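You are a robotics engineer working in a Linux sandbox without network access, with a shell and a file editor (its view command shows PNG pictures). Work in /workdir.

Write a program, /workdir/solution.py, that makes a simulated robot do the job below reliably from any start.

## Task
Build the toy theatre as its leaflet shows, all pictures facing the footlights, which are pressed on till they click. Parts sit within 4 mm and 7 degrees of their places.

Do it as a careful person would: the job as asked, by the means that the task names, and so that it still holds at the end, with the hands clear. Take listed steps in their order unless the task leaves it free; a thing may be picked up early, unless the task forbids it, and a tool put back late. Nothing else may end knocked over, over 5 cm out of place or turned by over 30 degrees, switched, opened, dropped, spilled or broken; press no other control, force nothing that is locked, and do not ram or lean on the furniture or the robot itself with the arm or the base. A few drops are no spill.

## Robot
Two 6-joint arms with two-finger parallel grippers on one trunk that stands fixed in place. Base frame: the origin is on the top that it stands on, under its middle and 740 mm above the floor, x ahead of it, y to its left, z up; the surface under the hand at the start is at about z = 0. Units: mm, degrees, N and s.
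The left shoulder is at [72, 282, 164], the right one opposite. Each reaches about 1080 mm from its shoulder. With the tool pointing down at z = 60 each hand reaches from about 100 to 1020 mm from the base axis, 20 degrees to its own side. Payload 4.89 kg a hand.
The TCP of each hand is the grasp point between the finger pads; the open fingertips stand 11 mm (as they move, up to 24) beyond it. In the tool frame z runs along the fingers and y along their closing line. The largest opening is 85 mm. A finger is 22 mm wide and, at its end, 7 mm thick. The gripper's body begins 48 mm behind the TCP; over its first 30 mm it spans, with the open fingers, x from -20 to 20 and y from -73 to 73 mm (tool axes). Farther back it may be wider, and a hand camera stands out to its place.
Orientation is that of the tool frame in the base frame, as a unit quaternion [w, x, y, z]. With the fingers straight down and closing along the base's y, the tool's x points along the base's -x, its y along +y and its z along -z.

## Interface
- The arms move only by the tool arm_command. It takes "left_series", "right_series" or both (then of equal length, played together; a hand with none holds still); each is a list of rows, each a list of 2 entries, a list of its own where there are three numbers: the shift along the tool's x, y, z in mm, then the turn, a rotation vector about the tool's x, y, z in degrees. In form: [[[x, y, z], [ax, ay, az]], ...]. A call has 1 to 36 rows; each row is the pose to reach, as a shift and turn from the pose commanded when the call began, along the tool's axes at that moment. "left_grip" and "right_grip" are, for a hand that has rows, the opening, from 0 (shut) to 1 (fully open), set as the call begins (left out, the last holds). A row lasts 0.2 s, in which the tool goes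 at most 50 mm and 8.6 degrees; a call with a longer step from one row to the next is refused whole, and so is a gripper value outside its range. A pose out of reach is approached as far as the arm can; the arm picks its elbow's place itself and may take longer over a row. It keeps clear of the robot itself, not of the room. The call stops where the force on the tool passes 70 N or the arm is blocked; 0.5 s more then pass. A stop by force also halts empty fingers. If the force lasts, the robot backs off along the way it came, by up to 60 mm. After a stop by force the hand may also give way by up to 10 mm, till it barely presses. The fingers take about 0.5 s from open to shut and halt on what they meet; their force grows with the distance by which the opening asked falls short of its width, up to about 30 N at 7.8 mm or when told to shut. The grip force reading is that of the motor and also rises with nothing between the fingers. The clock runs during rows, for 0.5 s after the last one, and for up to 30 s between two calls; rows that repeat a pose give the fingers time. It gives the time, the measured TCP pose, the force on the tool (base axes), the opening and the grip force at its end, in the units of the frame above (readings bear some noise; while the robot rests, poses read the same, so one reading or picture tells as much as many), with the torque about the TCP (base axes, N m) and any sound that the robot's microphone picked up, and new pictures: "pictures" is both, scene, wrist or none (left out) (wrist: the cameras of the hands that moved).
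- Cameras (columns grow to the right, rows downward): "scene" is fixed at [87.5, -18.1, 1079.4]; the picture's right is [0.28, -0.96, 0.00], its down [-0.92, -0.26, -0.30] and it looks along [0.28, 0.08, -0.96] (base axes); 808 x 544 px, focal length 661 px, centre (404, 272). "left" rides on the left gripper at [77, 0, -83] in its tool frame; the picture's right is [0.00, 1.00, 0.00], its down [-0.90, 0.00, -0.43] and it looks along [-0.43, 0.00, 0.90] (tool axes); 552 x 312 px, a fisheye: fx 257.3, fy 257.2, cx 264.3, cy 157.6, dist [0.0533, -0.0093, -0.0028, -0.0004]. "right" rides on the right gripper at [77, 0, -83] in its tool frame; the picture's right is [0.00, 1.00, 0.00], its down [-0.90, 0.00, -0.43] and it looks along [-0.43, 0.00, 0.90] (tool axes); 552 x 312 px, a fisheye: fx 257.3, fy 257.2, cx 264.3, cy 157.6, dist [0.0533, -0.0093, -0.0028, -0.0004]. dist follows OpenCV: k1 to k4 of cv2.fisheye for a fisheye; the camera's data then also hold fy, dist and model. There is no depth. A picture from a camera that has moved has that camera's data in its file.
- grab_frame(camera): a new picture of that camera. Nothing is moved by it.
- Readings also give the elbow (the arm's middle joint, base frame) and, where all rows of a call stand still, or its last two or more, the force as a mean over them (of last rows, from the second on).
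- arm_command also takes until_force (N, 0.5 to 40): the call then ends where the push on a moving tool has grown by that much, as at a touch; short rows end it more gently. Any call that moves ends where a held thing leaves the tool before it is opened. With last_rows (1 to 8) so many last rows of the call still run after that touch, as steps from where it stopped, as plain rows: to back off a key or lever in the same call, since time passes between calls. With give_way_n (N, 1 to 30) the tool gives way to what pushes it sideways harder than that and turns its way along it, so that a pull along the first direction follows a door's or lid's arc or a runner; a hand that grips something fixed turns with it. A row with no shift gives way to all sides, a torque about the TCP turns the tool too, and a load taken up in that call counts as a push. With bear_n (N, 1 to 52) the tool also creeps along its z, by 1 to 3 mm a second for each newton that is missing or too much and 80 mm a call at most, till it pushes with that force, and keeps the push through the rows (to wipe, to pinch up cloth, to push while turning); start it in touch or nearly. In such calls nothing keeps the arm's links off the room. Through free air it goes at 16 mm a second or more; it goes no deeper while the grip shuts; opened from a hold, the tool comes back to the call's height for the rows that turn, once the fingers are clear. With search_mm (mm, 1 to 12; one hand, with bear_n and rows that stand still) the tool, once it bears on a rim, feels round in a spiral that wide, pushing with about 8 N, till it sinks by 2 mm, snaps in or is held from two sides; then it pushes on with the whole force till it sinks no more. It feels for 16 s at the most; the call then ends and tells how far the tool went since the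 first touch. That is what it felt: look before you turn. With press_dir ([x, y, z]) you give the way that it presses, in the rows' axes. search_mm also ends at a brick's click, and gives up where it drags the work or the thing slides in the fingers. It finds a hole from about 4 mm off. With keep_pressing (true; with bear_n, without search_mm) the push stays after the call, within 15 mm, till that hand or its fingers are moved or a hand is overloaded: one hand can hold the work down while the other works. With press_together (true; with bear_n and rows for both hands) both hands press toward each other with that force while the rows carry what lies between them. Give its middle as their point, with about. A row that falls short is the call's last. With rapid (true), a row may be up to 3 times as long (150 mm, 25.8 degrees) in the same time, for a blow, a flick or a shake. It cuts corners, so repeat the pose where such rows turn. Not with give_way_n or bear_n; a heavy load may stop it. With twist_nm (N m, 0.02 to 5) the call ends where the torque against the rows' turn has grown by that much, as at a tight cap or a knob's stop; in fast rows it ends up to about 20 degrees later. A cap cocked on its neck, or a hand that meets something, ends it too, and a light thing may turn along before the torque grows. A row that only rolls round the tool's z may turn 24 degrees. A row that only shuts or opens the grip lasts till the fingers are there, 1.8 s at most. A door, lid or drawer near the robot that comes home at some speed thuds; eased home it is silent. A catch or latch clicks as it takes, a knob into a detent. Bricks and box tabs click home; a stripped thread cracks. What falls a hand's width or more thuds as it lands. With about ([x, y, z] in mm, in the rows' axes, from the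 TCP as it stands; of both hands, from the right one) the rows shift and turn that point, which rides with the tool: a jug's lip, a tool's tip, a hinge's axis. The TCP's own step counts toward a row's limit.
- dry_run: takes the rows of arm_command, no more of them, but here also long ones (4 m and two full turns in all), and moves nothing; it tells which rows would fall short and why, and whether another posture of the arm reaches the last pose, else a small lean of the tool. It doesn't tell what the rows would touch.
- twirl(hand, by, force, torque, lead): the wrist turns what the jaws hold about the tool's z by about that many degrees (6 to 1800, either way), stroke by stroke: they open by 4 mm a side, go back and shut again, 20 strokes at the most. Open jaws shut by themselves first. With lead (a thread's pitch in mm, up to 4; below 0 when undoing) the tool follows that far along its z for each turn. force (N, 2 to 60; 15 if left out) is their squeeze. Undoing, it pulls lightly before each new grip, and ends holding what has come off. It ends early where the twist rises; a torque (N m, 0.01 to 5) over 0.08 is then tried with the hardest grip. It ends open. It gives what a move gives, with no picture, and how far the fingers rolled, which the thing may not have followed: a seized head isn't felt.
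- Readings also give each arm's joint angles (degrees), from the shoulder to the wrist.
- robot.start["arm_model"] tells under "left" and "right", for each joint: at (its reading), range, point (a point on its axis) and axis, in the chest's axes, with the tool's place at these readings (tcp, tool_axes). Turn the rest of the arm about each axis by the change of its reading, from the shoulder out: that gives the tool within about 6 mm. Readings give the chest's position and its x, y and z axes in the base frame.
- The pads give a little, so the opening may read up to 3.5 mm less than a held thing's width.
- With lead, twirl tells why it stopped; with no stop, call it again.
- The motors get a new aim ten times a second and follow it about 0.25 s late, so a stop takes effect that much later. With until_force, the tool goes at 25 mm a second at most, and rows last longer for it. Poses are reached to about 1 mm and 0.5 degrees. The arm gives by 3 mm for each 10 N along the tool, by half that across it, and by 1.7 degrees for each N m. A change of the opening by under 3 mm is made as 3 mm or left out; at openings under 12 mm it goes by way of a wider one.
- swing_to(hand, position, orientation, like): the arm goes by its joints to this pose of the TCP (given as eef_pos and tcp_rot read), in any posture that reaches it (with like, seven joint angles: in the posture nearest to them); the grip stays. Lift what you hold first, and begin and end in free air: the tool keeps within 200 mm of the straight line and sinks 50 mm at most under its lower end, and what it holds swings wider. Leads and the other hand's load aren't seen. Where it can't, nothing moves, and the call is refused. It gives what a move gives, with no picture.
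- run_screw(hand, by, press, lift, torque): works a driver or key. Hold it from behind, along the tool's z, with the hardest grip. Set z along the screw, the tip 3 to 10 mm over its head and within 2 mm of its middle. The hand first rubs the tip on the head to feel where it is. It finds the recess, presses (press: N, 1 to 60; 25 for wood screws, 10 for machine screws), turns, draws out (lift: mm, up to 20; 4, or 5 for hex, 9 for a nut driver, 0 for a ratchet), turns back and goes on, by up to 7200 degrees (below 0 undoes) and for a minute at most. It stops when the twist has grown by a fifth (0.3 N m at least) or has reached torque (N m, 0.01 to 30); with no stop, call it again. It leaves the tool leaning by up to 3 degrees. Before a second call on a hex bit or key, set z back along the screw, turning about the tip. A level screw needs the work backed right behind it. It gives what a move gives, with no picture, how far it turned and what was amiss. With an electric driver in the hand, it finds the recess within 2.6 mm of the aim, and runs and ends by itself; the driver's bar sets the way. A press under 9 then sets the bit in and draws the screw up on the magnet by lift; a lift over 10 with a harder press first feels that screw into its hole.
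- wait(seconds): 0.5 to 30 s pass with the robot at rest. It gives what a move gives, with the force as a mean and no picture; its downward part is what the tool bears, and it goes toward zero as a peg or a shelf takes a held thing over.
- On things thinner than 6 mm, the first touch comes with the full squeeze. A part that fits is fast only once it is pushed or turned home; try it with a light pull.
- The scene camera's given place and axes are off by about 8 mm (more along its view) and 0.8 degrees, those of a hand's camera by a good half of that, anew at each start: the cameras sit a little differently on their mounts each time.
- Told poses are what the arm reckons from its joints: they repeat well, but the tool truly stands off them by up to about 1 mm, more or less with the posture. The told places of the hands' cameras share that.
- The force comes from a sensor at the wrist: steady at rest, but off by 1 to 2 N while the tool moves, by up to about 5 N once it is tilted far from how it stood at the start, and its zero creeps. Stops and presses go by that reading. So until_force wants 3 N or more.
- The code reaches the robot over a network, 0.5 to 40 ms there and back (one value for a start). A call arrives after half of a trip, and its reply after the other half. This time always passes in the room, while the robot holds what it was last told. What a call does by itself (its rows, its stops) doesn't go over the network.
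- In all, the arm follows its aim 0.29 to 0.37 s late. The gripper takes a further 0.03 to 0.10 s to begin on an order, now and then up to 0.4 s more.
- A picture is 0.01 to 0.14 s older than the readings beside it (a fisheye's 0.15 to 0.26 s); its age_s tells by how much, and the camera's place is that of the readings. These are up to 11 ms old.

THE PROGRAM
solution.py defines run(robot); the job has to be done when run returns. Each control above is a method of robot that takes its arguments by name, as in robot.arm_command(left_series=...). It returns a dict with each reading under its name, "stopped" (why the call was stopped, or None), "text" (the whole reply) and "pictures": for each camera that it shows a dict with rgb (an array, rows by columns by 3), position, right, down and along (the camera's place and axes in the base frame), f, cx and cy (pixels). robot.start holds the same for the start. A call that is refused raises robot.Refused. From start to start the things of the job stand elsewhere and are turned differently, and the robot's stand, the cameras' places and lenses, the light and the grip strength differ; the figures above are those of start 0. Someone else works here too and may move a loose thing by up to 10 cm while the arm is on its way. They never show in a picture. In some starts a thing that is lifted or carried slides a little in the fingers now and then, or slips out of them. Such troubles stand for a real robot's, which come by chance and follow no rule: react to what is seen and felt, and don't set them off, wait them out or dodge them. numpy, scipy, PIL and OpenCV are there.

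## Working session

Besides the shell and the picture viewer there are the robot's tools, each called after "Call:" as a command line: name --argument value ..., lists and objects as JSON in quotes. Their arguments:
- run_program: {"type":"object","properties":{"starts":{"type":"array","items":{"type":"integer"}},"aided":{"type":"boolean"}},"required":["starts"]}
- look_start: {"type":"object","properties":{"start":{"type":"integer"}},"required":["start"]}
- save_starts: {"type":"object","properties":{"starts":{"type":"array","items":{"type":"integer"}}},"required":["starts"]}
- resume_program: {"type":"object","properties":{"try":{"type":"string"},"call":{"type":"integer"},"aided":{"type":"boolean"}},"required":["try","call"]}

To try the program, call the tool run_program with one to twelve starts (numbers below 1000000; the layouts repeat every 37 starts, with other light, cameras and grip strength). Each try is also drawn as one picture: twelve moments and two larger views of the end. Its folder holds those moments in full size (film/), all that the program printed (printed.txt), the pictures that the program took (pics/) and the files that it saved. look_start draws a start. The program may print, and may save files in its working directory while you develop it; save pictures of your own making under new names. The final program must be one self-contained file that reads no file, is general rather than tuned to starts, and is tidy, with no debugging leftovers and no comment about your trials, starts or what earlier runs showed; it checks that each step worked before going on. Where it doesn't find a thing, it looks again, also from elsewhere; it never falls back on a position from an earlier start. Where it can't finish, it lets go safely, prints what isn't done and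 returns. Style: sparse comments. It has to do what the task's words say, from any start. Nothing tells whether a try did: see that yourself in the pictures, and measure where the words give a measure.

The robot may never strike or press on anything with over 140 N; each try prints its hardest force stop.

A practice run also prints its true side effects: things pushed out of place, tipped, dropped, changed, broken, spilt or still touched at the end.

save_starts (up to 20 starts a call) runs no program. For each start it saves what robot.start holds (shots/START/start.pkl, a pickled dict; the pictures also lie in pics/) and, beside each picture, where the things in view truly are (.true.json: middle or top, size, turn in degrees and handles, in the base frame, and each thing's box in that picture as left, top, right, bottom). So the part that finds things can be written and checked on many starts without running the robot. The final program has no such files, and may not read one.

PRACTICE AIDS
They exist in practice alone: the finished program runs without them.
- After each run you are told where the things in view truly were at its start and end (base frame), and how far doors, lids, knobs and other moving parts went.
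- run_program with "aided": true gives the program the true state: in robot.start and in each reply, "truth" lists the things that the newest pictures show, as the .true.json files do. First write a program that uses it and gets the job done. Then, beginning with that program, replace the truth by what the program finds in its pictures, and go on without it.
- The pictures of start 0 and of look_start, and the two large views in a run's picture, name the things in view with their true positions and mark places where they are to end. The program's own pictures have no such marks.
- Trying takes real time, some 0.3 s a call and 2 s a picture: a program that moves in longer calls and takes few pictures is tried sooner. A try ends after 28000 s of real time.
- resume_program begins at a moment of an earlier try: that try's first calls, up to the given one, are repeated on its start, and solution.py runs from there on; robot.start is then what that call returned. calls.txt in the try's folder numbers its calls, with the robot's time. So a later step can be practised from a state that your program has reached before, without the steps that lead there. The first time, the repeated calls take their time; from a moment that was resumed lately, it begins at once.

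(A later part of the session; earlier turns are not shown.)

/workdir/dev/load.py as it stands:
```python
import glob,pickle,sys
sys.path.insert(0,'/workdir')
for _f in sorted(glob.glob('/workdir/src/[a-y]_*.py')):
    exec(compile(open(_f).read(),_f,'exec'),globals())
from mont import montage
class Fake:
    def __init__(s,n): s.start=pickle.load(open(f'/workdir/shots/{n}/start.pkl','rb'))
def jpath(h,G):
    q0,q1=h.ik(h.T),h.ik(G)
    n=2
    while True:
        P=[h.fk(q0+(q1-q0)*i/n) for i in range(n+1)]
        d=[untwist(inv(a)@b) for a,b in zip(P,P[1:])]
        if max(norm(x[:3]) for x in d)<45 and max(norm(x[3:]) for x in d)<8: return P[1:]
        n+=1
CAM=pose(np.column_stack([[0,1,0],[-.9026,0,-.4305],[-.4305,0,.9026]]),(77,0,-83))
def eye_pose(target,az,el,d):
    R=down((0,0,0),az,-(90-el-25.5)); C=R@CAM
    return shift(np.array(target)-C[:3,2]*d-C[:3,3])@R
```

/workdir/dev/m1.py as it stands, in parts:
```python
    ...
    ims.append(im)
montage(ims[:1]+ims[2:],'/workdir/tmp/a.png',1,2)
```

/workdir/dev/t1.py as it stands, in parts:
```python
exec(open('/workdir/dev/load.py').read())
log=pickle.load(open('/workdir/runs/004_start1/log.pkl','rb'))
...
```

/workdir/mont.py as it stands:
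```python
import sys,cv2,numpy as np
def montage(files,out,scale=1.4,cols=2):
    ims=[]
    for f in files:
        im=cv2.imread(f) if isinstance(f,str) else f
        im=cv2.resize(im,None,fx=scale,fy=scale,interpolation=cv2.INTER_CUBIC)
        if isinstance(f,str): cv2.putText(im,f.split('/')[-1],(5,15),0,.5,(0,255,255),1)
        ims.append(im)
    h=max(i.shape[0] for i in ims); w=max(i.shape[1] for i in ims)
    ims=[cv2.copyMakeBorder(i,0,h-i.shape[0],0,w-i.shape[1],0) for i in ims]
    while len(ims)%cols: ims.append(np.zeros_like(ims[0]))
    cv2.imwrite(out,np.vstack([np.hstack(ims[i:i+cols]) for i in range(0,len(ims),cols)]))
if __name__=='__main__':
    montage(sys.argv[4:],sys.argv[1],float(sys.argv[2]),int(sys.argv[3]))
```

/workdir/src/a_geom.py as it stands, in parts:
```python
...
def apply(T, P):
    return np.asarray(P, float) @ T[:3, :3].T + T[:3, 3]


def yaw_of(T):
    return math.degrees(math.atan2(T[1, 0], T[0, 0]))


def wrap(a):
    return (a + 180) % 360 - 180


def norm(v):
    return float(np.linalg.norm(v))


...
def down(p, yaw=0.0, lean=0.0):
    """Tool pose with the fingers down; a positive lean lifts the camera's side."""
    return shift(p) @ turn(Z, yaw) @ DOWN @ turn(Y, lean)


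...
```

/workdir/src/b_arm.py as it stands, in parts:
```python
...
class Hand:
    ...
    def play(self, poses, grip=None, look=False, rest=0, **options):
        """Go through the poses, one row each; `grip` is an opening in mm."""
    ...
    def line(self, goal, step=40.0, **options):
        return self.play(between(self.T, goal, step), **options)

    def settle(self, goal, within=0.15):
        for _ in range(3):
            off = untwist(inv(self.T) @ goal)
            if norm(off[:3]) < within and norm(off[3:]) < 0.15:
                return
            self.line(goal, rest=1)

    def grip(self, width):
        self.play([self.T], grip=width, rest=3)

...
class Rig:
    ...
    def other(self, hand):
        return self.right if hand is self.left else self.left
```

```bash
cd /workdir; cut -c1-170 runs/005_start1/printed.txt | grep -v "^left_\|^le$\|^lef$" | head -24; python3 - <<'E'
import pickle
d=pickle.load(open('/workdir/runs/005_start1/data.pkl','rb'))
last={}
for i,x in enumerate(d):
    ch=[]
    for t in x['truth'] or []:
        n=t['name']
        if n in('pillar','finial','footlight'): continue
        if n in last and max(abs(a-b) for a,b in zip(last[n],t['centre']))>2 and n not in x['tag']: ch.append((n[:8],t['centre'],t['yaw']))
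        last[n]=t['centre']
    if ch: print(i,x['tag'],ch[:3])
E
```

```text
0 0.0 30.1
10 10.0 0.0
20 20.0 0.1
30 30.0 0.1
50 50.0 0.2
85 84.7 0.2
fin None time: 85.7
no ik fin
waves panel w 3.0 32.2 [-0.63 -0.49  0.2 ]
   [-0.55 -0.64 -0.33]
   back stopped in row 3 (left hand): the force on the tool changed by as much as was asked; the commanded pose now lies on the row's line, as far along as the tool got 1
sailing boat figure w 3.0 32.0 [-0.23 -0.23 -0.31]
   [-0.01 -0.82 -0.7 ]
   back None 0.29999999999999716 [ 0.2 -1.1  0.7]
whale figure w 3.0 31.6 [ 0.5  -0.42  0.81]
   [-0.1  -0.77 -0.03]
None None time: 206.7
   back None 0.10000000000000853 [ 0.2 -0.8  1.4]
lighthouse figure w 3.0 32.2 [-0.42 -0.04  0.09]
   [ 0.18 -0.21  0.51]
   back None 0.5 [-0.4 -1.   2.5]
houses panel w 3.0 31.8 [-0.29 -0.66  0.37]
   [-0.3 -0.4  0.5]
   back stopped in row 4 (left hand): the force on the tool changed by as much as was asked; the commanded pose now lies on the row's line, as far along as the tool got 1
34 over whale figure [('sailing ', [390.0, -295.0, 44.0], -87.0)]
38 over lighthouse figure [('whale fi', [385.0, -195.0, 37.0], -87.0)]
42 over houses panel [('lighthou', [457.0, -231.0, 58.0], -87.0)]
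50 over clock tower figure [('fir tree', [460.0, -301.0, 59.0], -87.0)]
54 over hills panel [('sailing ', [402.0, -291.0, 44.0], -90.0), ('whale fi', [400.0, -191.0, 37.0], -90.0), ('lighthou', [472.0, -230.0, 58.0], -90.0)]
62 over pillar [('sky pane', [439.0, 279.0, 24.0], -90.0)]
63 held pillar [('sailing ', [393.0, -291.0, 49.0], -90.0), ('whale fi', [396.0, -191.0, 39.0], -91.0), ('lighthou', [463.0, -231.0, 61.0], -91.0)]
64 front pillar [('theatre ', [298.0, 150.0, 14.0], -100.0), ('waves pa', [308.0, 364.0, 27.0], -100.0), ('sailing ', [312.0, -168.0, 19.0], -17.0)]
```

View /workdir/runs/005_start1/film.png

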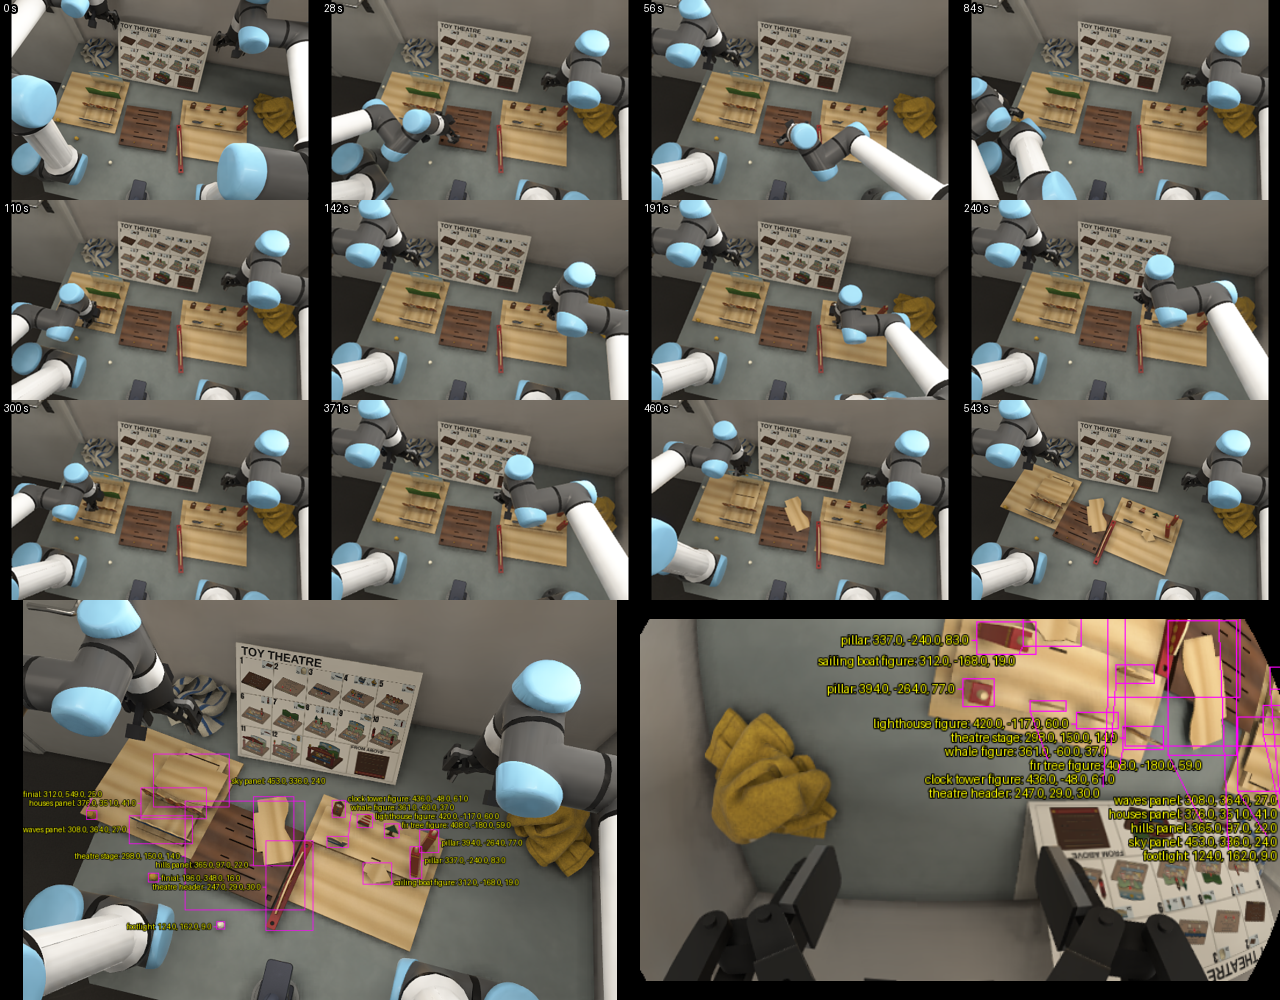

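```bash
cd /workdir; python3 - <<'E'
exec(open('/workdir/dev/load.py').read())
d=pickle.load(open('/workdir/runs/005_start1/data.pkl','rb'))
ims=[]
for i,x in enumerate(d):
    if x['tag'].startswith('front') or x['tag'] in('held waves panel','held whale figure','held pillar'):
        im=x['pic']['rgb'][:, 100:440,::-1].copy()
        if x['tag'].startswith('front'): im=im[::-1,::-1].copy()
        cv2.putText(im,f"{i} {x['tag']}",(5,15),0,.5,(0,255,255)); ims.append(im)
montage(ims[:12],'tmp/a.png',1.2,4)
ims=[x['pic']['rgb'][::-1,::-1,::-1].copy() for x in d if x['tag']=='leaf']+[x['pic']['rgb'][...,::-1].copy() for x in d if x['tag'] in('fin','foot')][1:4]
montage(ims,'tmp/b.png',1.45,2)
print([(i,x['tag']) for i,x in enumerate(d) if i<27])
E
```

```text
[(0, 'stage'), (1, 'stage'), (2, 'stage'), (3, 'stage'), (4, 'stage'), (5, 'stage'), (6, 'stage'), (7, 'stage'), (8, 'stage'), (9, 'stage'), (10, 'stage'), (11, 'stage'), (12, 'leaf'), (13, 'leaf'), (14, 'leaf'), (15, 'grip'), (16, 'grip'), (17, 'grip'), (18, 'grip'), (19, 'grip'), (20, 'grip'), (21, 'fin'), (22, 'fin'), (23, 'foot'), (24, 'foot'), (25, 'foot'), (26, 'over waves panel')]
```

View /workdir/tmp/a.png

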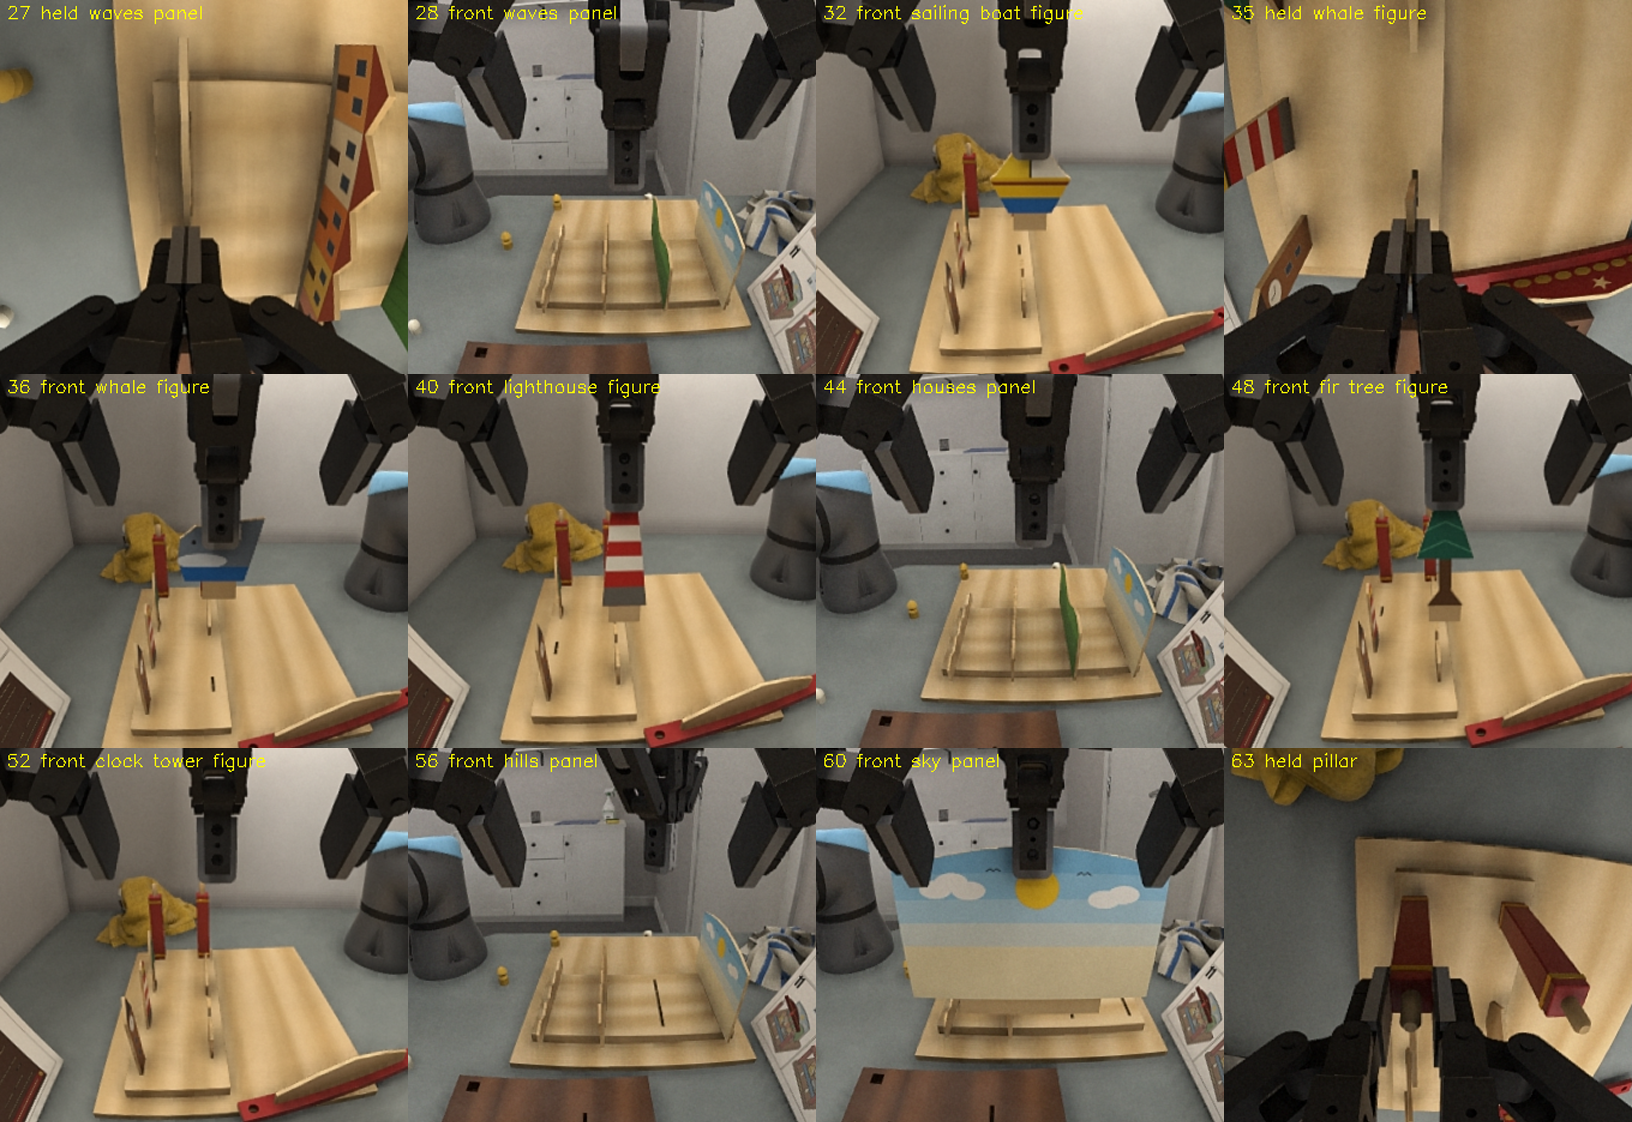

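View /workdir/tmp/b.png

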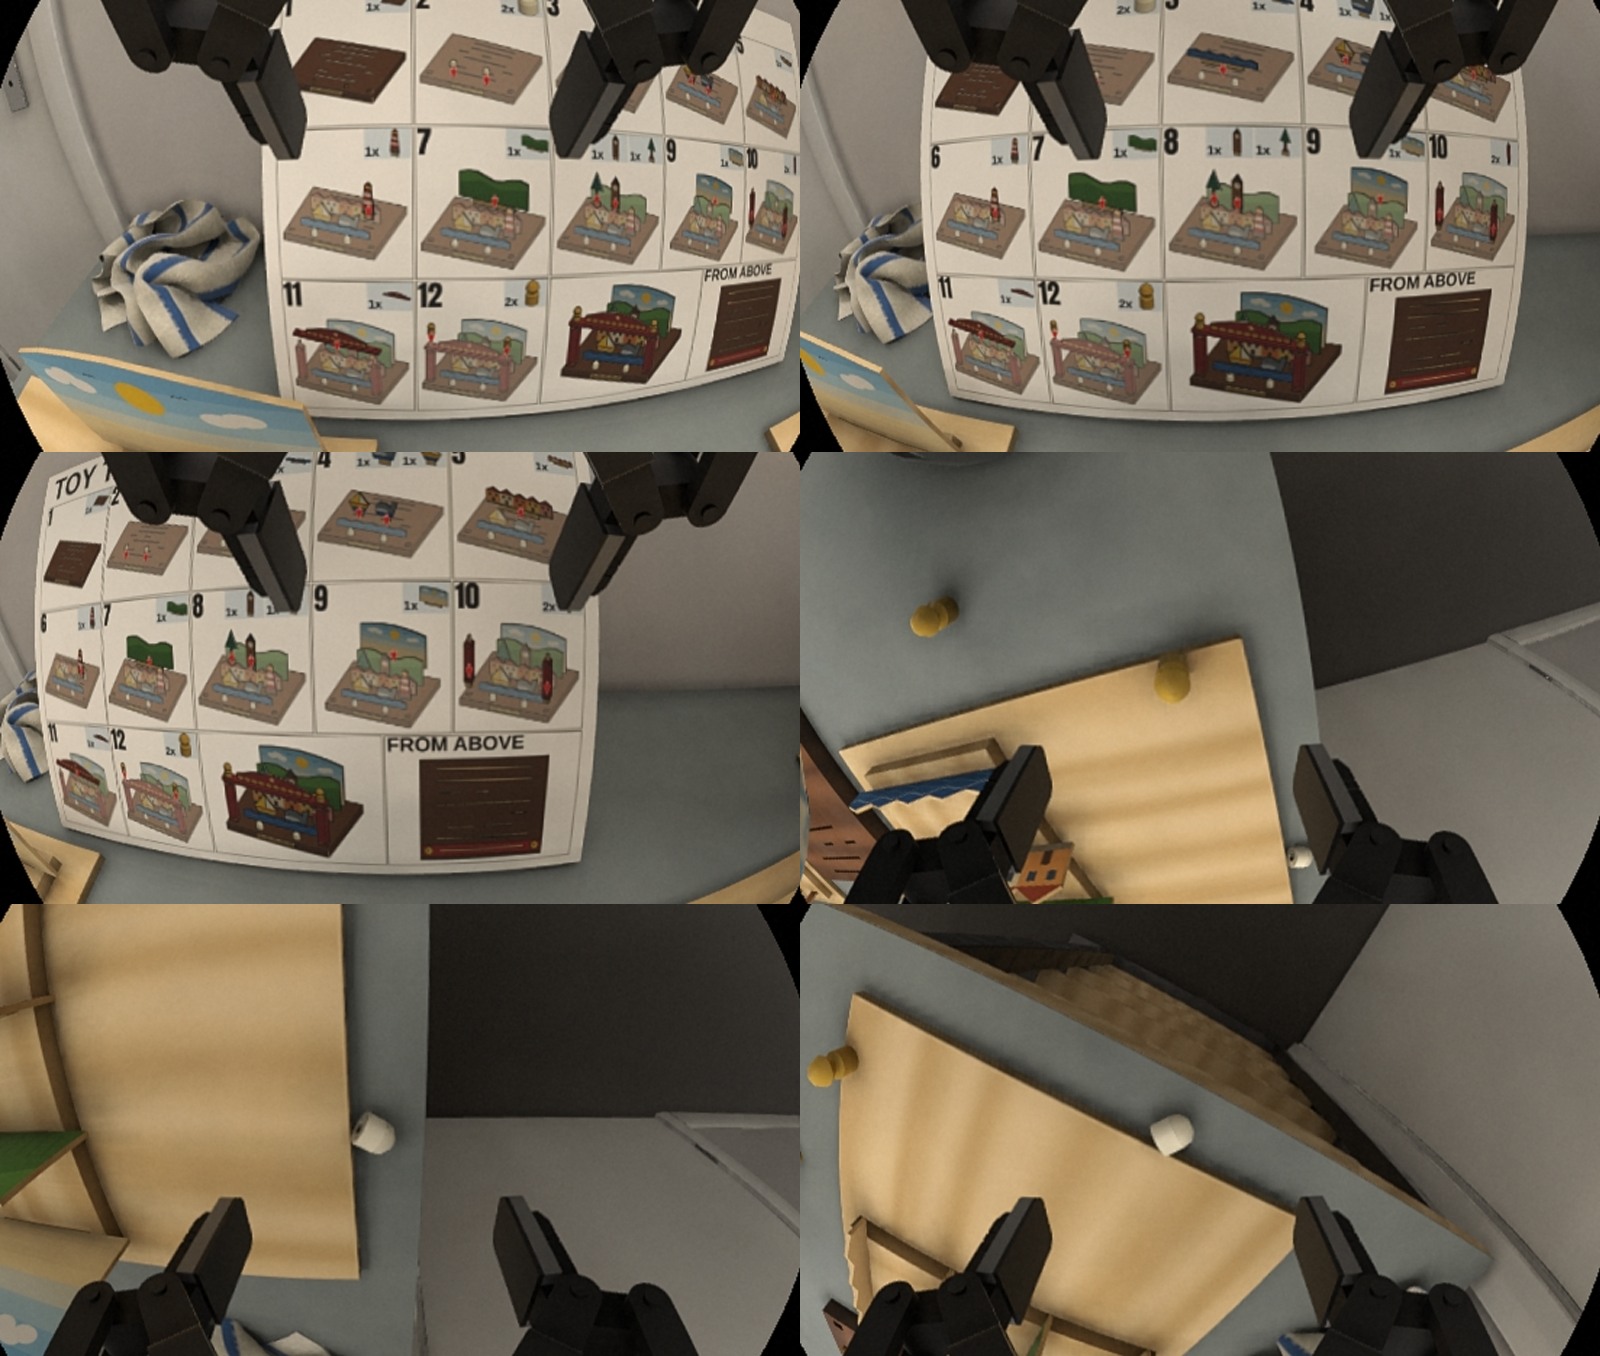

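```bash
cd /workdir; python3 - <<'E'
exec(open('/workdir/dev/load.py').read())
d=pickle.load(open('/workdir/runs/005_start1/data.pkl','rb'))
for i,x in enumerate(d):
    k=x['tag'].split(' ',1)
    if len(k)>1 and k[0] in('held','front'):
        print(i,x['tag'],x['T'][:3,3] if k[0]=='held' else x['To'][:3,3],x['w'],x['wo'],[(t['centre'],t['yaw'],t['tilt']) for t in x['truth'] if t['name']==k[1]])
E
sed -n 30,50p runs/005_start1/calls.txt
```

```text
27 held waves panel [290.6 278.6  76.6] 0.0 85.1 [([290.0, 279.0, 27.0], -90.0, 0)]
28 front waves panel [380.2 130.4 240.7] 85.1 0.0 [([290.0, 279.0, 27.0], -90.0, 0)]
31 held sailing boat figure [ 390.2 -294.8  110.5] 3.0 84.7 [([390.0, -294.0, 69.0], -87.0, 0)]
32 front sailing boat figure [ 379.3 -129.8  240.3] 84.7 3.0 [([380.0, -130.0, 199.0], -180.0, 0)]
35 held whale figure [ 385.6 -195.2   95.8] 3.0 84.7 [([385.0, -195.0, 61.0], -87.0, 0)]
36 front whale figure [ 380.3 -130.   239.8] 84.7 3.0 [([380.0, -130.0, 205.0], -180.0, 0)]
39 held lighthouse figure [ 456.9 -231.5  137.7] 3.0 84.7 [([457.0, -231.0, 82.0], -87.0, 1)]
40 front lighthouse figure [ 379.8 -130.6  240.3] 84.7 3.0 [([379.0, -131.0, 184.0], -179.0, 0)]
43 held houses panel [361.5 278.9 104.1] 0.0 85.1 [([361.0, 279.0, 41.0], -90.0, 2)]
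44 front houses panel [380.5 130.3 239.8] 85.1 0.0 [([361.0, 279.0, 41.0], -90.0, 2)]
47 held fir tree figure [ 459.8 -301.7  140.4] 3.0 85.1 [([460.0, -302.0, 85.0], -87.0, 0)]
48 front fir tree figure [ 380.8 -129.9  239.6] 85.1 3.0 [([380.0, -130.0, 183.0], -180.0, 0)]
51 held clock tower figure [ 452.4 -161.7  143.1] 3.0 85.1 [([453.0, -161.0, 86.0], -87.0, 0)]
52 front clock tower figure [ 380.1 -130.5  240.3] 85.1 0.0 [([456.0, -161.0, 60.0], -87.0, 3)]
55 held hills panel [431.6 278.7 130.5] 3.0 84.7 [([431.0, 279.0, 79.0], -90.0, 1)]
56 front hills panel [408.4 187.9 240.4] 84.7 0.0 [([390.0, 4.0, 22.0], 34.0, 90)]
59 held sky panel [503.5 279.  158.9] 3.0 84.7 [([504.0, 279.0, 92.0], -90.0, 0)]
60 front sky panel [379.3 130.3 239.3] 84.7 3.0 [([379.0, 130.0, 173.0], 0.0, 0)]
63 held pillar [ 463.8 -385.6  149.5] 18.1 84.7 [([394.0, -385.0, 85.0], -90.0, 2), ([464.0, -386.0, 86.0], -88.0, 1)]
64 front pillar [ 387.1 -139.8  241.7] 84.7 0.0 [([337.0, -240.0, 83.0], -100.0, 15), ([394.0, -264.0, 77.0], -100.0, 0)]
67 held theatre header [ 251.8 -134.9   82.5] 0.0 84.7 [([247.0, 29.0, 30.0], -11.0, 0)]
68 front theatre header [ 380.  -130.7  239.7] 84.7 0.0 [([247.0, 29.0, 30.0], -11.0, 0)]
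30 81.7 s arm_command
31 84.4 s arm_command
32 85.7 s arm_command
33 87.9 s arm_command
34 90.6 s arm_command
35 93.3 s arm_command
36 97.0 s arm_command
37 100.5 s arm_command
38 102.6 s arm_command
39 103.7 s arm_command
40 104.7 s arm_command
41 105.8 s arm_command
42 107.5 s arm_command
43 109.7 s arm_command
44 111.4 s arm_command
45 114.5 s arm_command
46 118.2 s arm_command
47 120.3 s arm_command
48 123.2 s arm_command
49 126.2 s arm_command
50 127.9 s arm_command
```

```bash
cd /workdir
cat >> dev/load.py <<'E'
class Spy:
    """Logs calls to calls.log and keeps replies with pictures."""
    def __init__(s,robot):
        s._r=robot; s.start=robot.start; s.Refused=robot.Refused; s.n=0; s.f=open('calls.log','w'); s.keep=[]
    def __getattr__(s,name):
        fn=getattr(s._r,name)
        def call(**k):
            try: r=fn(**k)
            except s.Refused as e:
                s.f.write(f'REFUSED {name} {e}\n'); s.f.flush(); raise
            if name!='dry_run':
                s.n+=1
                o={a:(f"{len(b)}r {np.round(b[-1],1).ravel().tolist()}" if a.endswith('series') else b) for a,b in k.items()}
                hs=[h for h in('left','right') if h+'_series' in k] or ['left']
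                t=' '.join(f"{r.get(h+'_eef_pos')} w{r.get(h+'_width')} F{r.get(h+'_wrist_force')} M{r.get(h+'_moment')}" for h in hs)
                known=('left_','right_','chest','time','left joints','right joints')
                extra=' ; '.join(l for l in r['text'].split('\n') if not l.startswith(known))
                s.f.write(f"{s.n} t{r.get('time')} {name[:4]} {o} -> {t} {extra}\n"); s.f.flush()
                if r.get('pictures'): s.keep.append((s.n,r))
            return r
        return call
E
cat > solution.py <<'E'
exec(open('/workdir/dev/load.py').read())
def run(robot):
    robot=Spy(robot)
    rig=Rig(robot); L,R=rig.left,rig.right; data=[]; out=open('out.txt','w')
    def P(*a): print(*a,file=out,flush=True)
    def go(h,G,tag=None,**k):
        if h.ik(G) is None: P('no ik',tag); return
        s=h.play(jpath(h,G),look=tag is not None,**k)
        if s or norm(h.T[:3,3]-G[:3,3])>4: P('  !',tag,s,h.T[:3,3])
        if tag: keep(h,tag)
    def keep(h,tag):
        data.append(dict(tag=tag,hand=h.name,pic=rig.last['pictures'][h.name],T=h.T,w=h.width,To=rig.other(h).T,wo=rig.other(h).width,truth=rig.last.get('truth')))
    def tru(n,p):
        c=[t for t in rig.last['truth'] if t['name']==n]
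        return min(c,key=lambda t:norm(np.array(t['centre'])-p)) if c else None
    def rel(h,n):
        t=tru(n,h.T[:3,3]); return t and (apply(inv(h.T),t['centre']).round(1),round(wrap(t['yaw']-yaw_of(h.T)),1),t['tilt'],h.width)
    try:
        go(L,down((450,300,300))); go(R,down((450,-300,300)))
        for t in robot.start['truth']:
            n=t['name']
            if not ('panel' in n or 'figure' in n or n in('pillar','theatre header')): continue
            h=L if 'panel' in n else R; e=rig.other(h); sg=1 if h is L else -1
            yaw=t['yaw']+90-90*sg
            if n=='theatre header': yaw=t['yaw']%180-(180 if t['yaw']%180>150 else 0)
            go(h,down((*t['centre'][:2],240),yaw),'over '+n,grip=40 if n=='pillar' else 25)
            t=tru(n,t['centre'])
            if t is None or (t['tilt']>3 and n!='theatre header'): P('skip',n,t); continue
            depth={'pillar':55,'theatre header':26}.get(n,34)
            p=np.array([*t['centre'][:2],max(t['foot_top_z'][1]-depth,25)+24.3])
            if n=='theatre header': p[2]=t['centre'][2]-5+24.3
            h.line(down(p,yaw)); h.settle(down(p,yaw))
            h.grip(0); P(n,'w',h.width,h.force)
            s=h.line(down(p+[0,0,25],yaw),step=5,look=True); keep(h,'held '+n); P('   lift',s,rel(h,n))
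            if h.width>1:
                s=h.line(down((*p[:2],240),yaw)); s and P('   up',s,h.T[:3,3])
            if h.width>1:
                c=np.array([380,130*sg,240]); go(h,down(c,0))
            if h.width>1:
                mid=c-[0,0,p[2]-t['centre'][2]]
                go(e,eye_pose(mid,90*sg,15,180),'front '+n); P('   show',rel(h,n))
                if n in('pillar','theatre header'): go(e,eye_pose(mid,90*sg-40*sg,25,190),'side '+n)
                go(e,down((450,-300*sg,300)))
                go(h,down((*p[:2],240),yaw))
                h.line(down(p+[0,0,20],yaw)); h.settle(down(p+[0,0,20],yaw))
            if h.width>1:
                s=h.line(down(p,yaw),step=4,until_force=4,look=True); P('   back',bool(s),round(h.T[2,3]-p[2],1),rel(h,n))
            h.grip(35); h.line(down((*h.T[:2,3],240),yaw)); go(h,down((450,300*sg,300)),grip=85)
    finally:
        pickle.dump(data,open('data.pkl','wb'))
E
```

```text
(no output)
```

Call:
run_program --starts '[1,16,21]' --aided true

```text
start 1: the program ran to its end; ended at 478 s after 244 calls; force stops 0; side effects: none; picture: runs/006_start1/film.png
truly, at the start (base frame, mm): theatre stage middle [314.0, 40.0, 14.0], turned -87.0 degrees; waves panel middle [291.0, 279.0, 27.0], turned -90.0 degrees; sailing boat figure middle [390.0, -295.0, 44.0], turned -87.0 degrees; whale figure middle [385.0, -195.0, 37.0], turned -87.0 degrees; lighthouse figure middle [457.0, -231.0, 58.0], turned -87.0 degrees; houses panel middle [361.0, 279.0, 41.0], turned -90.0 degrees; fir tree figure middle [460.0, -301.0, 59.0], turned -87.0 degrees; clock tower figure middle [453.0, -161.0, 60.0], turned -87.0 degrees; hills panel middle [431.0, 279.0, 54.0], turned -90.0 degrees; sky panel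 middle [503.0, 279.0, 68.0], turned -90.0 degrees; pillar middle [395.0, -389.0, 77.0], turned -87.0 degrees; finial middle [196.0, 348.0, 16.0], turned -18.0 degrees; pillar middle [465.0, -386.0, 77.0], turned -87.0 degrees; finial middle [262.0, 462.0, 25.0], turned -48.0 degrees; theatre header middle [252.0, -135.0, 30.0], turned 13.0 degrees; footlight middle [441.0, 510.0, 8.0], turned 154.0 degrees
truly, at the end (base frame, mm): theatre stage middle [314.0, 40.0, 14.0], turned -87.0 degrees; waves panel middle [292.0, 279.0, 27.0], turned -90.0 degrees; sailing boat figure middle [392.0, -294.0, 44.0], turned -87.0 degrees; whale figure middle [385.0, -195.0, 37.0], turned -87.0 degrees; lighthouse figure middle [459.0, -231.0, 58.0], turned -87.0 degrees; houses panel middle [362.0, 278.0, 41.0], turned -90.0 degrees; fir tree figure middle [461.0, -300.0, 59.0], turned -87.0 degrees; clock tower figure middle [454.0, -161.0, 60.0], turned -87.0 degrees; hills panel middle [432.0, 278.0, 54.0], turned -90.0 degrees; sky panel middle [504.0, 279.0, 68.0], turned -90.0 degrees; pillar middle [395.0, -389.0, 77.0], turned -87.0 degrees; finial middle [196.0, 348.0, 16.0], turned -18.0 degrees; pillar middle [465.0, -386.0, 77.0], turned -87.0 degrees; finial middle [263.0, 462.0, 25.0], turned -48.0 degrees; theatre header middle [253.0, -135.0, 30.0], turned 13.0 degrees; footlight middle [438.0, 510.0, 8.0], turned 140.0 degrees

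start 16: the program ran to its end; ended at 491 s after 245 calls; force stops 0; side effects: none; picture: runs/006_start16/film.png
truly, at the start (base frame, mm): theatre stage middle [336.0, 34.0, 14.0], turned -90.0 degrees; waves panel middle [291.0, 279.0, 27.0], turned -90.0 degrees; sailing boat figure middle [405.0, -281.0, 44.0], turned -91.0 degrees; whale figure middle [406.0, -181.0, 37.0], turned -91.0 degrees; lighthouse figure middle [476.0, -221.0, 58.0], turned -91.0 degrees; houses panel middle [361.0, 279.0, 41.0], turned -90.0 degrees; fir tree figure middle [475.0, -291.0, 59.0], turned -91.0 degrees; clock tower figure middle [476.0, -151.0, 60.0], turned -91.0 degrees; hills panel middle [431.0, 279.0, 54.0], turned -90.0 degrees; sky panel middle [503.0, 279.0, 68.0], turned -90.0 degrees; pillar middle [404.0, -376.0, 77.0], turned -91.0 degrees; finial middle [184.0, 166.0, 16.0], turned -12.0 degrees; pillar middle [474.0, -376.0, 77.0], turned -91.0 degrees; finial middle [261.0, 246.0, 25.0], turned 103.0 degrees; theatre header middle [305.0, -357.0, 30.0], turned -115.0 degrees; footlight middle [135.0, 295.0, 9.0], turned 2.0 degrees
truly, at the end (base frame, mm): theatre stage middle [336.0, 34.0, 14.0], turned -90.0 degrees; waves panel middle [291.0, 279.0, 27.0], turned -90.0 degrees; sailing boat figure middle [403.0, -281.0, 44.0], turned -91.0 degrees; whale figure middle [404.0, -181.0, 37.0], turned -91.0 degrees; lighthouse figure middle [472.0, -221.0, 58.0], turned -91.0 degrees; houses panel middle [362.0, 279.0, 41.0], turned -90.0 degrees; fir tree figure middle [473.0, -292.0, 59.0], turned -91.0 degrees; clock tower figure middle [475.0, -152.0, 60.0], turned -91.0 degrees; hills panel middle [432.0, 279.0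, 54.0], turned -90.0 degrees; sky panel middle [503.0, 279.0, 68.0], turned -90.0 degrees; pillar middle [403.0, -376.0, 77.0], turned -91.0 degrees; finial middle [184.0, 166.0, 16.0], turned -12.0 degrees; pillar middle [473.0, -377.0, 77.0], turned -91.0 degrees; finial middle [261.0, 246.0, 25.0], turned 103.0 degrees; theatre header middle [304.0, -356.0, 30.0], turned -115.0 degrees; footlight middle [170.0, 84.0, 9.0], turned 9.0 degrees

start 21: the program ran to its end; ended at 500 s after 245 calls; force stops 0; side effects: none; picture: runs/006_start21/film.png
truly, at the start (base frame, mm): theatre stage middle [336.0, 134.0, 14.0], turned -90.0 degrees; waves panel middle [291.0, 379.0, 27.0], turned -90.0 degrees; sailing boat figure middle [406.0, -189.0, 44.0], turned -89.0 degrees; whale figure middle [404.0, -89.0, 37.0], turned -89.0 degrees; lighthouse figure middle [475.0, -127.0, 58.0], turned -89.0 degrees; houses panel middle [361.0, 379.0, 41.0], turned -90.0 degrees; fir tree figure middle [476.0, -197.0, 59.0], turned -89.0 degrees; clock tower figure middle [473.0, -57.0, 60.0], turned -89.0 degrees; hills panel middle [431.0, 379.0, 54.0], turned -90.0 degrees; sky panel middle [503.0, 379.0, 68.0], turned -90.0 degrees; pillar middle [408.0, -284.0, 77.0], turned -89.0 degrees; finial middle [150.0, 304.0, 16.0], turned 161.0 degrees; pillar middle [478.0, -282.0, 77.0], turned -89.0 degrees; finial middle [406.0, 594.0, 25.0], turned 104.0 degrees; theatre header middle [348.0, -205.0, 30.0], turned 101.0 degrees; footlight middle [193.0, 159.0, 9.0], turned -168.0 degrees
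truly, at the end (base frame, mm): theatre stage middle [336.0, 134.0, 14.0], turned -90.0 degrees; waves panel middle [292.0, 379.0, 27.0], turned -90.0 degrees; sailing boat figure middle [405.0, -188.0, 44.0], turned -89.0 degrees; whale figure middle [403.0, -89.0, 37.0], turned -89.0 degrees; lighthouse figure middle [474.0, -127.0, 58.0], turned -89.0 degrees; houses panel middle [363.0, 379.0, 41.0], turned -90.0 degrees; fir tree figure middle [476.0, -197.0, 59.0], turned -89.0 degrees; clock tower figure middle [470.0, -57.0, 60.0], turned -89.0 degrees; hills panel middle [434.0, 380.0, 54.0], turned -90.0 degrees; sky panel middle [499.0, 380.0, 68.0], turned -90.0 degrees; pillar middle [408.0, -283.0, 77.0], turned -89.0 degrees; finial middle [150.0, 304.0, 16.0], turned 161.0 degrees; pillar middle [478.0, -282.0, 77.0], turned -89.0 degrees; finial middle [407.0, 594.0, 25.0], turned 104.0 degrees; theatre header middle [348.0, -205.0, 30.0], turned 101.0 degrees; footlight middle [193.0, 159.0, 9.0], turned -168.0 degrees
```

```bash
cd /workdir; for d in runs/00[678]_*; do echo $d; cut -c1-130 $d/out.txt | sed 's/array//g' | awk '/^[a-z]/{printf "\n%s",substr($0,1,12); next}{gsub(/ +/," "); printf " |%s",$0}'; done
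```

```text
runs/006_start1

waves panel  | lift None (([-0.4, -0. , 22. ]), -179.6, 0, 3.0) | show (([-0.2, -0. , 22.2]), -179.8, 0, 3.0) | back True 11.1 (([-0.2, -0.5, 22.4]), -180.0, 0, 3.0)
sailing boat | lift None (([-0.3, -0.1, 25.1]), -0.2, 0, 3.0) | show (([-0.4, 0.6, 25.2]), 0.1, 0, 3.0) | back False 0.1 (([-0.7, -0.1, 25.4]), -0.2, 0, 3.0)
whale figure | lift None (([ 0.2, 0.4, 18.4]), -0.1, 0, 3.0) | show (([ 0.1, 0.3, 18. ]), -0.0, 1, 3.0) | back True 10.3 (([ 0.3, 0. , 18.6]), 0.1, 0, 3.0)
lighthouse f | lift None (([ 0.4, -0.3, 39. ]), 0.2, 1, 3.0) | show (([ 0.1, 0.4, 39.9]), 0.2, 1, 3.0) | back False 0.3 (([-0.1, -0.2, 39.6]), 0.0, 0, 3.0)
houses panel | lift None (([-0.5, 0.3, 22.8]), 179.8, 0, 3.0) | show (([-0.7, 0.2, 29.5]), 179.8, 0, 3.0) | back True 7.1 (([-1. , -0.1, 29.4]), -180.0, 0, 3.0)
fir tree fig | lift None (([ 0.3, 0. , 40.3]), -0.1, 0, 3.0) | show (([ 0.2, 0.9, 41.1]), -0.2, 0, 3.0) | back False 0.5 (([ 0.4, -0.2, 39.8]), 0.4, 0, 3.0)
clock tower  | lift None (([ 0.6, -0.2, 42.1]), 0.0, 0, 3.0) | show (([ 0.6, 0.1, 41.9]), -0.2, 0, 3.0) | back True 3.2 (([ 0.5, 0.1, 44.5]), -0.2, 0, 3.0)
hills panel  | lift None (([ 0.1, -0.1, 47.2]), 179.9, 0, 3.0) | show (([-0. , -0.5, 47.6]), 179.5, 0, 3.0) | back True 12.3 (([-0.4, -0.5, 47.6]), -180.0, 0, 3.0)
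sky panel w  | lift None (([ 0.9, -0.2, 51. ]), -180.0, 0, 3.0) | show (([ 0.2, -0.4, 50. ]), 179.8, 0, 3.0) | back True 13.7 (([-0.1, -0.1, 50. ]), 179.8, 0, 3.0)
pillar w 18. | lift None (([ 0.8, 0. , 37.8]), 0.1, 0, 18.1) | show (([ 0.7, -0.2, 38.6]), -0.2, 0, 18.1) | back True 10.7 (([ 1.3, -0.1, 38. ]), -0.1, 0, 18.1)
pillar w 18. | lift None (([-0.8, 0.2, 37.4]), 0.1, 1, 18.1) | show (([-0.1, -0.1, 37.7]), -0.3, 0, 18.1) | back True 10.4 (([-0.1, 0.5, 37.7]), 0.1, 0, 18.1)
theatre head | lift None (([-0. , 0.1, 18.7]), -179.7, 1, 4.1) | show (([-0.7, -0.4, 19.3]), 179.9, 0, 4.1) | back False -0.2 (([-0.3, -0.2, 19.1]), 179.8, 0, 4.1)runs/006_start16

waves panel  | lift None (([-0.5, -0.7, 22.2]), 179.8, 0, 2.8) | show (([-0.4, 0.1, 23.5]), -179.8, 0, 2.8) | back True 13.1 (([-0.5, -0.2, 23.4]), -179.8, 0, 2.8)
sailing boat | lift None (([-0.6, 0.6, 25.4]), 0.5, 0, 2.8) | show (([ 0.5, 0.2, 24.7]), -0.1, 0, 2.8) | back False -0.1 (([ 0.2, -0.1, 25.2]), -0.4, 0, 2.8)
whale figure | lift None (([-0.6, 0.4, 18.8]), 0.1, 0, 2.8) | show (([ 0. , -0.4, 18.1]), -0.3, 1, 2.8) | back False 0.8 (([-0.3, -0.1, 18.1]), 0.2, 0, 2.8)
lighthouse f | lift None (([ 1. , 0.3, 40.1]), 0.3, 0, 2.8) | show (([ 1. , 0.2, 39.7]), 0.0, 0, 2.8) | back True 10.7 (([ 1.4, 0.1, 40. ]), -0.2, 0, 2.8)
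houses panel | lift None (([ 0.4, -0.4, 22.6]), 180.0, 0, 2.8) | show (([ 0.2, -0.3, 22.5]), -179.9, 0, 2.8) | back False 0.3 (([-0.2, -0.5, 22.6]), 179.8, 0, 2.8)
fir tree fig | lift None (([ 0.8, 0.6, 41.5]), 0.5, 0, 2.8) | show (([ 1.2, 0.4, 40.8]), -0.1, 0, 2.8) | back False 0.3 (([ 0.2, -0.2, 40.6]), -0.2, 0, 2.8)
clock tower  | lift None (([ 0.1, -0.2, 42. ]), 0.1, 0, 2.8) | show (([ 0.4, -0. , 43.1]), -0.3, 0, 2.8) | back True 2.2 (([-0.2, 0.4, 43.5]), 0.1, 0, 2.8)
hills panel  | lift None (([-0.2, -1.1, 45.2]), 180.0, 1, 3.2) | show (([ 0.4, -0.2, 45. ]), 179.8, 1, 2.8) | back True 9.4 (([-0.8, -1.1, 44.7]), -180.0, 1, 3.2)
sky panel w  | lift None (([ 0.9, -0.1, 48.3]), -179.8, 0, 2.8) | show (([ 1.1, -0.6, 48.4]), -179.8, 0, 2.8) | back True 11.0 (([ 0.7, -0. , 48.3]), -179.6, 1, 2.8)
pillar w 18. | lift None (([-0.3, 0.6, 37.4]), -0.0, 0, 18.0) | show (([-0.4, -0.2, 37.2]), 0.2, 0, 18.0) | back False -0.1 (([-0.1, -0.1, 37.2]), 0.1, 0, 18.0)
pillar w 18. | lift None (([-0.1, 0.6, 37. ]), 0.1, 1, 18.0) | show (([ 0.1, -0.3, 37.5]), -0.2, 0, 18.0) | back False -0.1 (([ 0.2, 0.5, 37.2]), -0.4, 0, 18.0)
theatre head | lift None (([ 0. , -0.1, 19.3]), -0.1, 0, 4.0) | show (([ 0.3, 0. , 19.2]), -0.2, 0, 4.0) | back False 0.1 (([ 0.2, 0.3, 19.4]), -0.2, 0, 4.0)runs/006_start21

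waves panel  | lift None (([-0. , 0.3, 21.9]), 179.8, 0, 2.8) | show (([-0.5, 0.3, 22.6]), -179.8, 0, 2.8) | back True 11.3 (([ 0.7, -0.3, 22.6]), -179.8, 0, 2.8)
sailing boat | lift None (([ 0.3, 0.2, 26.3]), 0.0, 0, 2.8) | show (([ 0.2, 0.3, 25.8]), -0.2, 0, 2.8) | back True 0.7 (([ 0.3, -0.1, 26. ]), -0.1, 0, 2.8)
whale figure | lift None (([ 0.1, -0.3, 18.5]), -0.1, 0, 2.8) | show (([ 0.8, 0.1, 18.5]), -0.2, 0, 2.8) | back False -0.2 (([ 0.9, 0.2, 18.1]), -0.1, 0, 2.8)
lighthouse f | lift None (([ 0.4, 0.6, 40.1]), -0.1, 1, 2.8) | show (([-0.3, 0. , 39.6]), 0.0, 0, 2.8) | back True 0.6 (([ 0.3, -0. , 39.9]), 0.1, 0, 2.8)
houses panel | lift None (([ 0.9, -0.1, 22.5]), -180.0, 0, 2.8) | show (([-0.1, -0.1, 22.4]), -180.0, 0, 2.8) | back True 11.3 (([ 0.7, -0.2, 22.6]), 179.8, 0, 2.8)
fir tree fig | lift None (([ 0.4, -0.2, 40.3]), -0.1, 0, 2.8) | show (([ 0.2, -0.2, 40.3]), -0.1, 0, 2.8) | back False -0.3 (([-0.1, -0.1, 40. ]), 0.0, 0, 2.8)
clock tower  | lift None (([ 0.3, 0.6, 42.3]), -0.1, 1, 2.8) | show (([-0.2, -0.3, 42.6]), 0.2, 0, 2.8) | back False 0.6 (([-0.1, 0.3, 41.9]), -0.2, 1, 2.8)
hills panel  | lift None (([ 0.4, 0.5, 36.3]), 179.8, 1, 2.8) | show (([ 0. , 0.1, 36.3]), -179.9, 0, 2.8) | back True 10.6 (([ 0.8, 0.4, 35.9]), -179.8, 1, 2.8)
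sky panel w  | lift None (([ 0.8, 0.1, 51.1]), -179.7, 0, 2.8) | show (([ 0.2, -0.4, 50.3]), -179.8, 0, 2.8) | back True 0.8 (([ 0.9, -0. , 51.1]), 180.0, 0, 2.8)
pillar w 18. | lift None (([-1. , -0. , 37.4]), -0.2, 0, 18.0) | show (([-1. , -0.1, 38.3]), -0.2, 1, 18.0) | back True 10.4 (([-0.5, 0.2, 37.7]), 0.0, 0, 18.0)
pillar w 18. | lift None (([-0.3, -0.3, 38. ]), -0.1, 0, 18.0) | show (([-0.7, -0. , 38.1]), -0.2, 0, 18.0) | back False 0.5 (([ 0.1, 0.1, 37.8]), -0.1, 0, 18.0)
theatre head | lift None (([ 0.1, 0.3, 19.6]), 179.7, 0, 4.0) | show (([-0.2, 0. , 19.2]), 179.8, 1, 4.0) | back False 0.0 (([-0.4, 0.3, 19.3]), 180.0, 0, 4.0)
```

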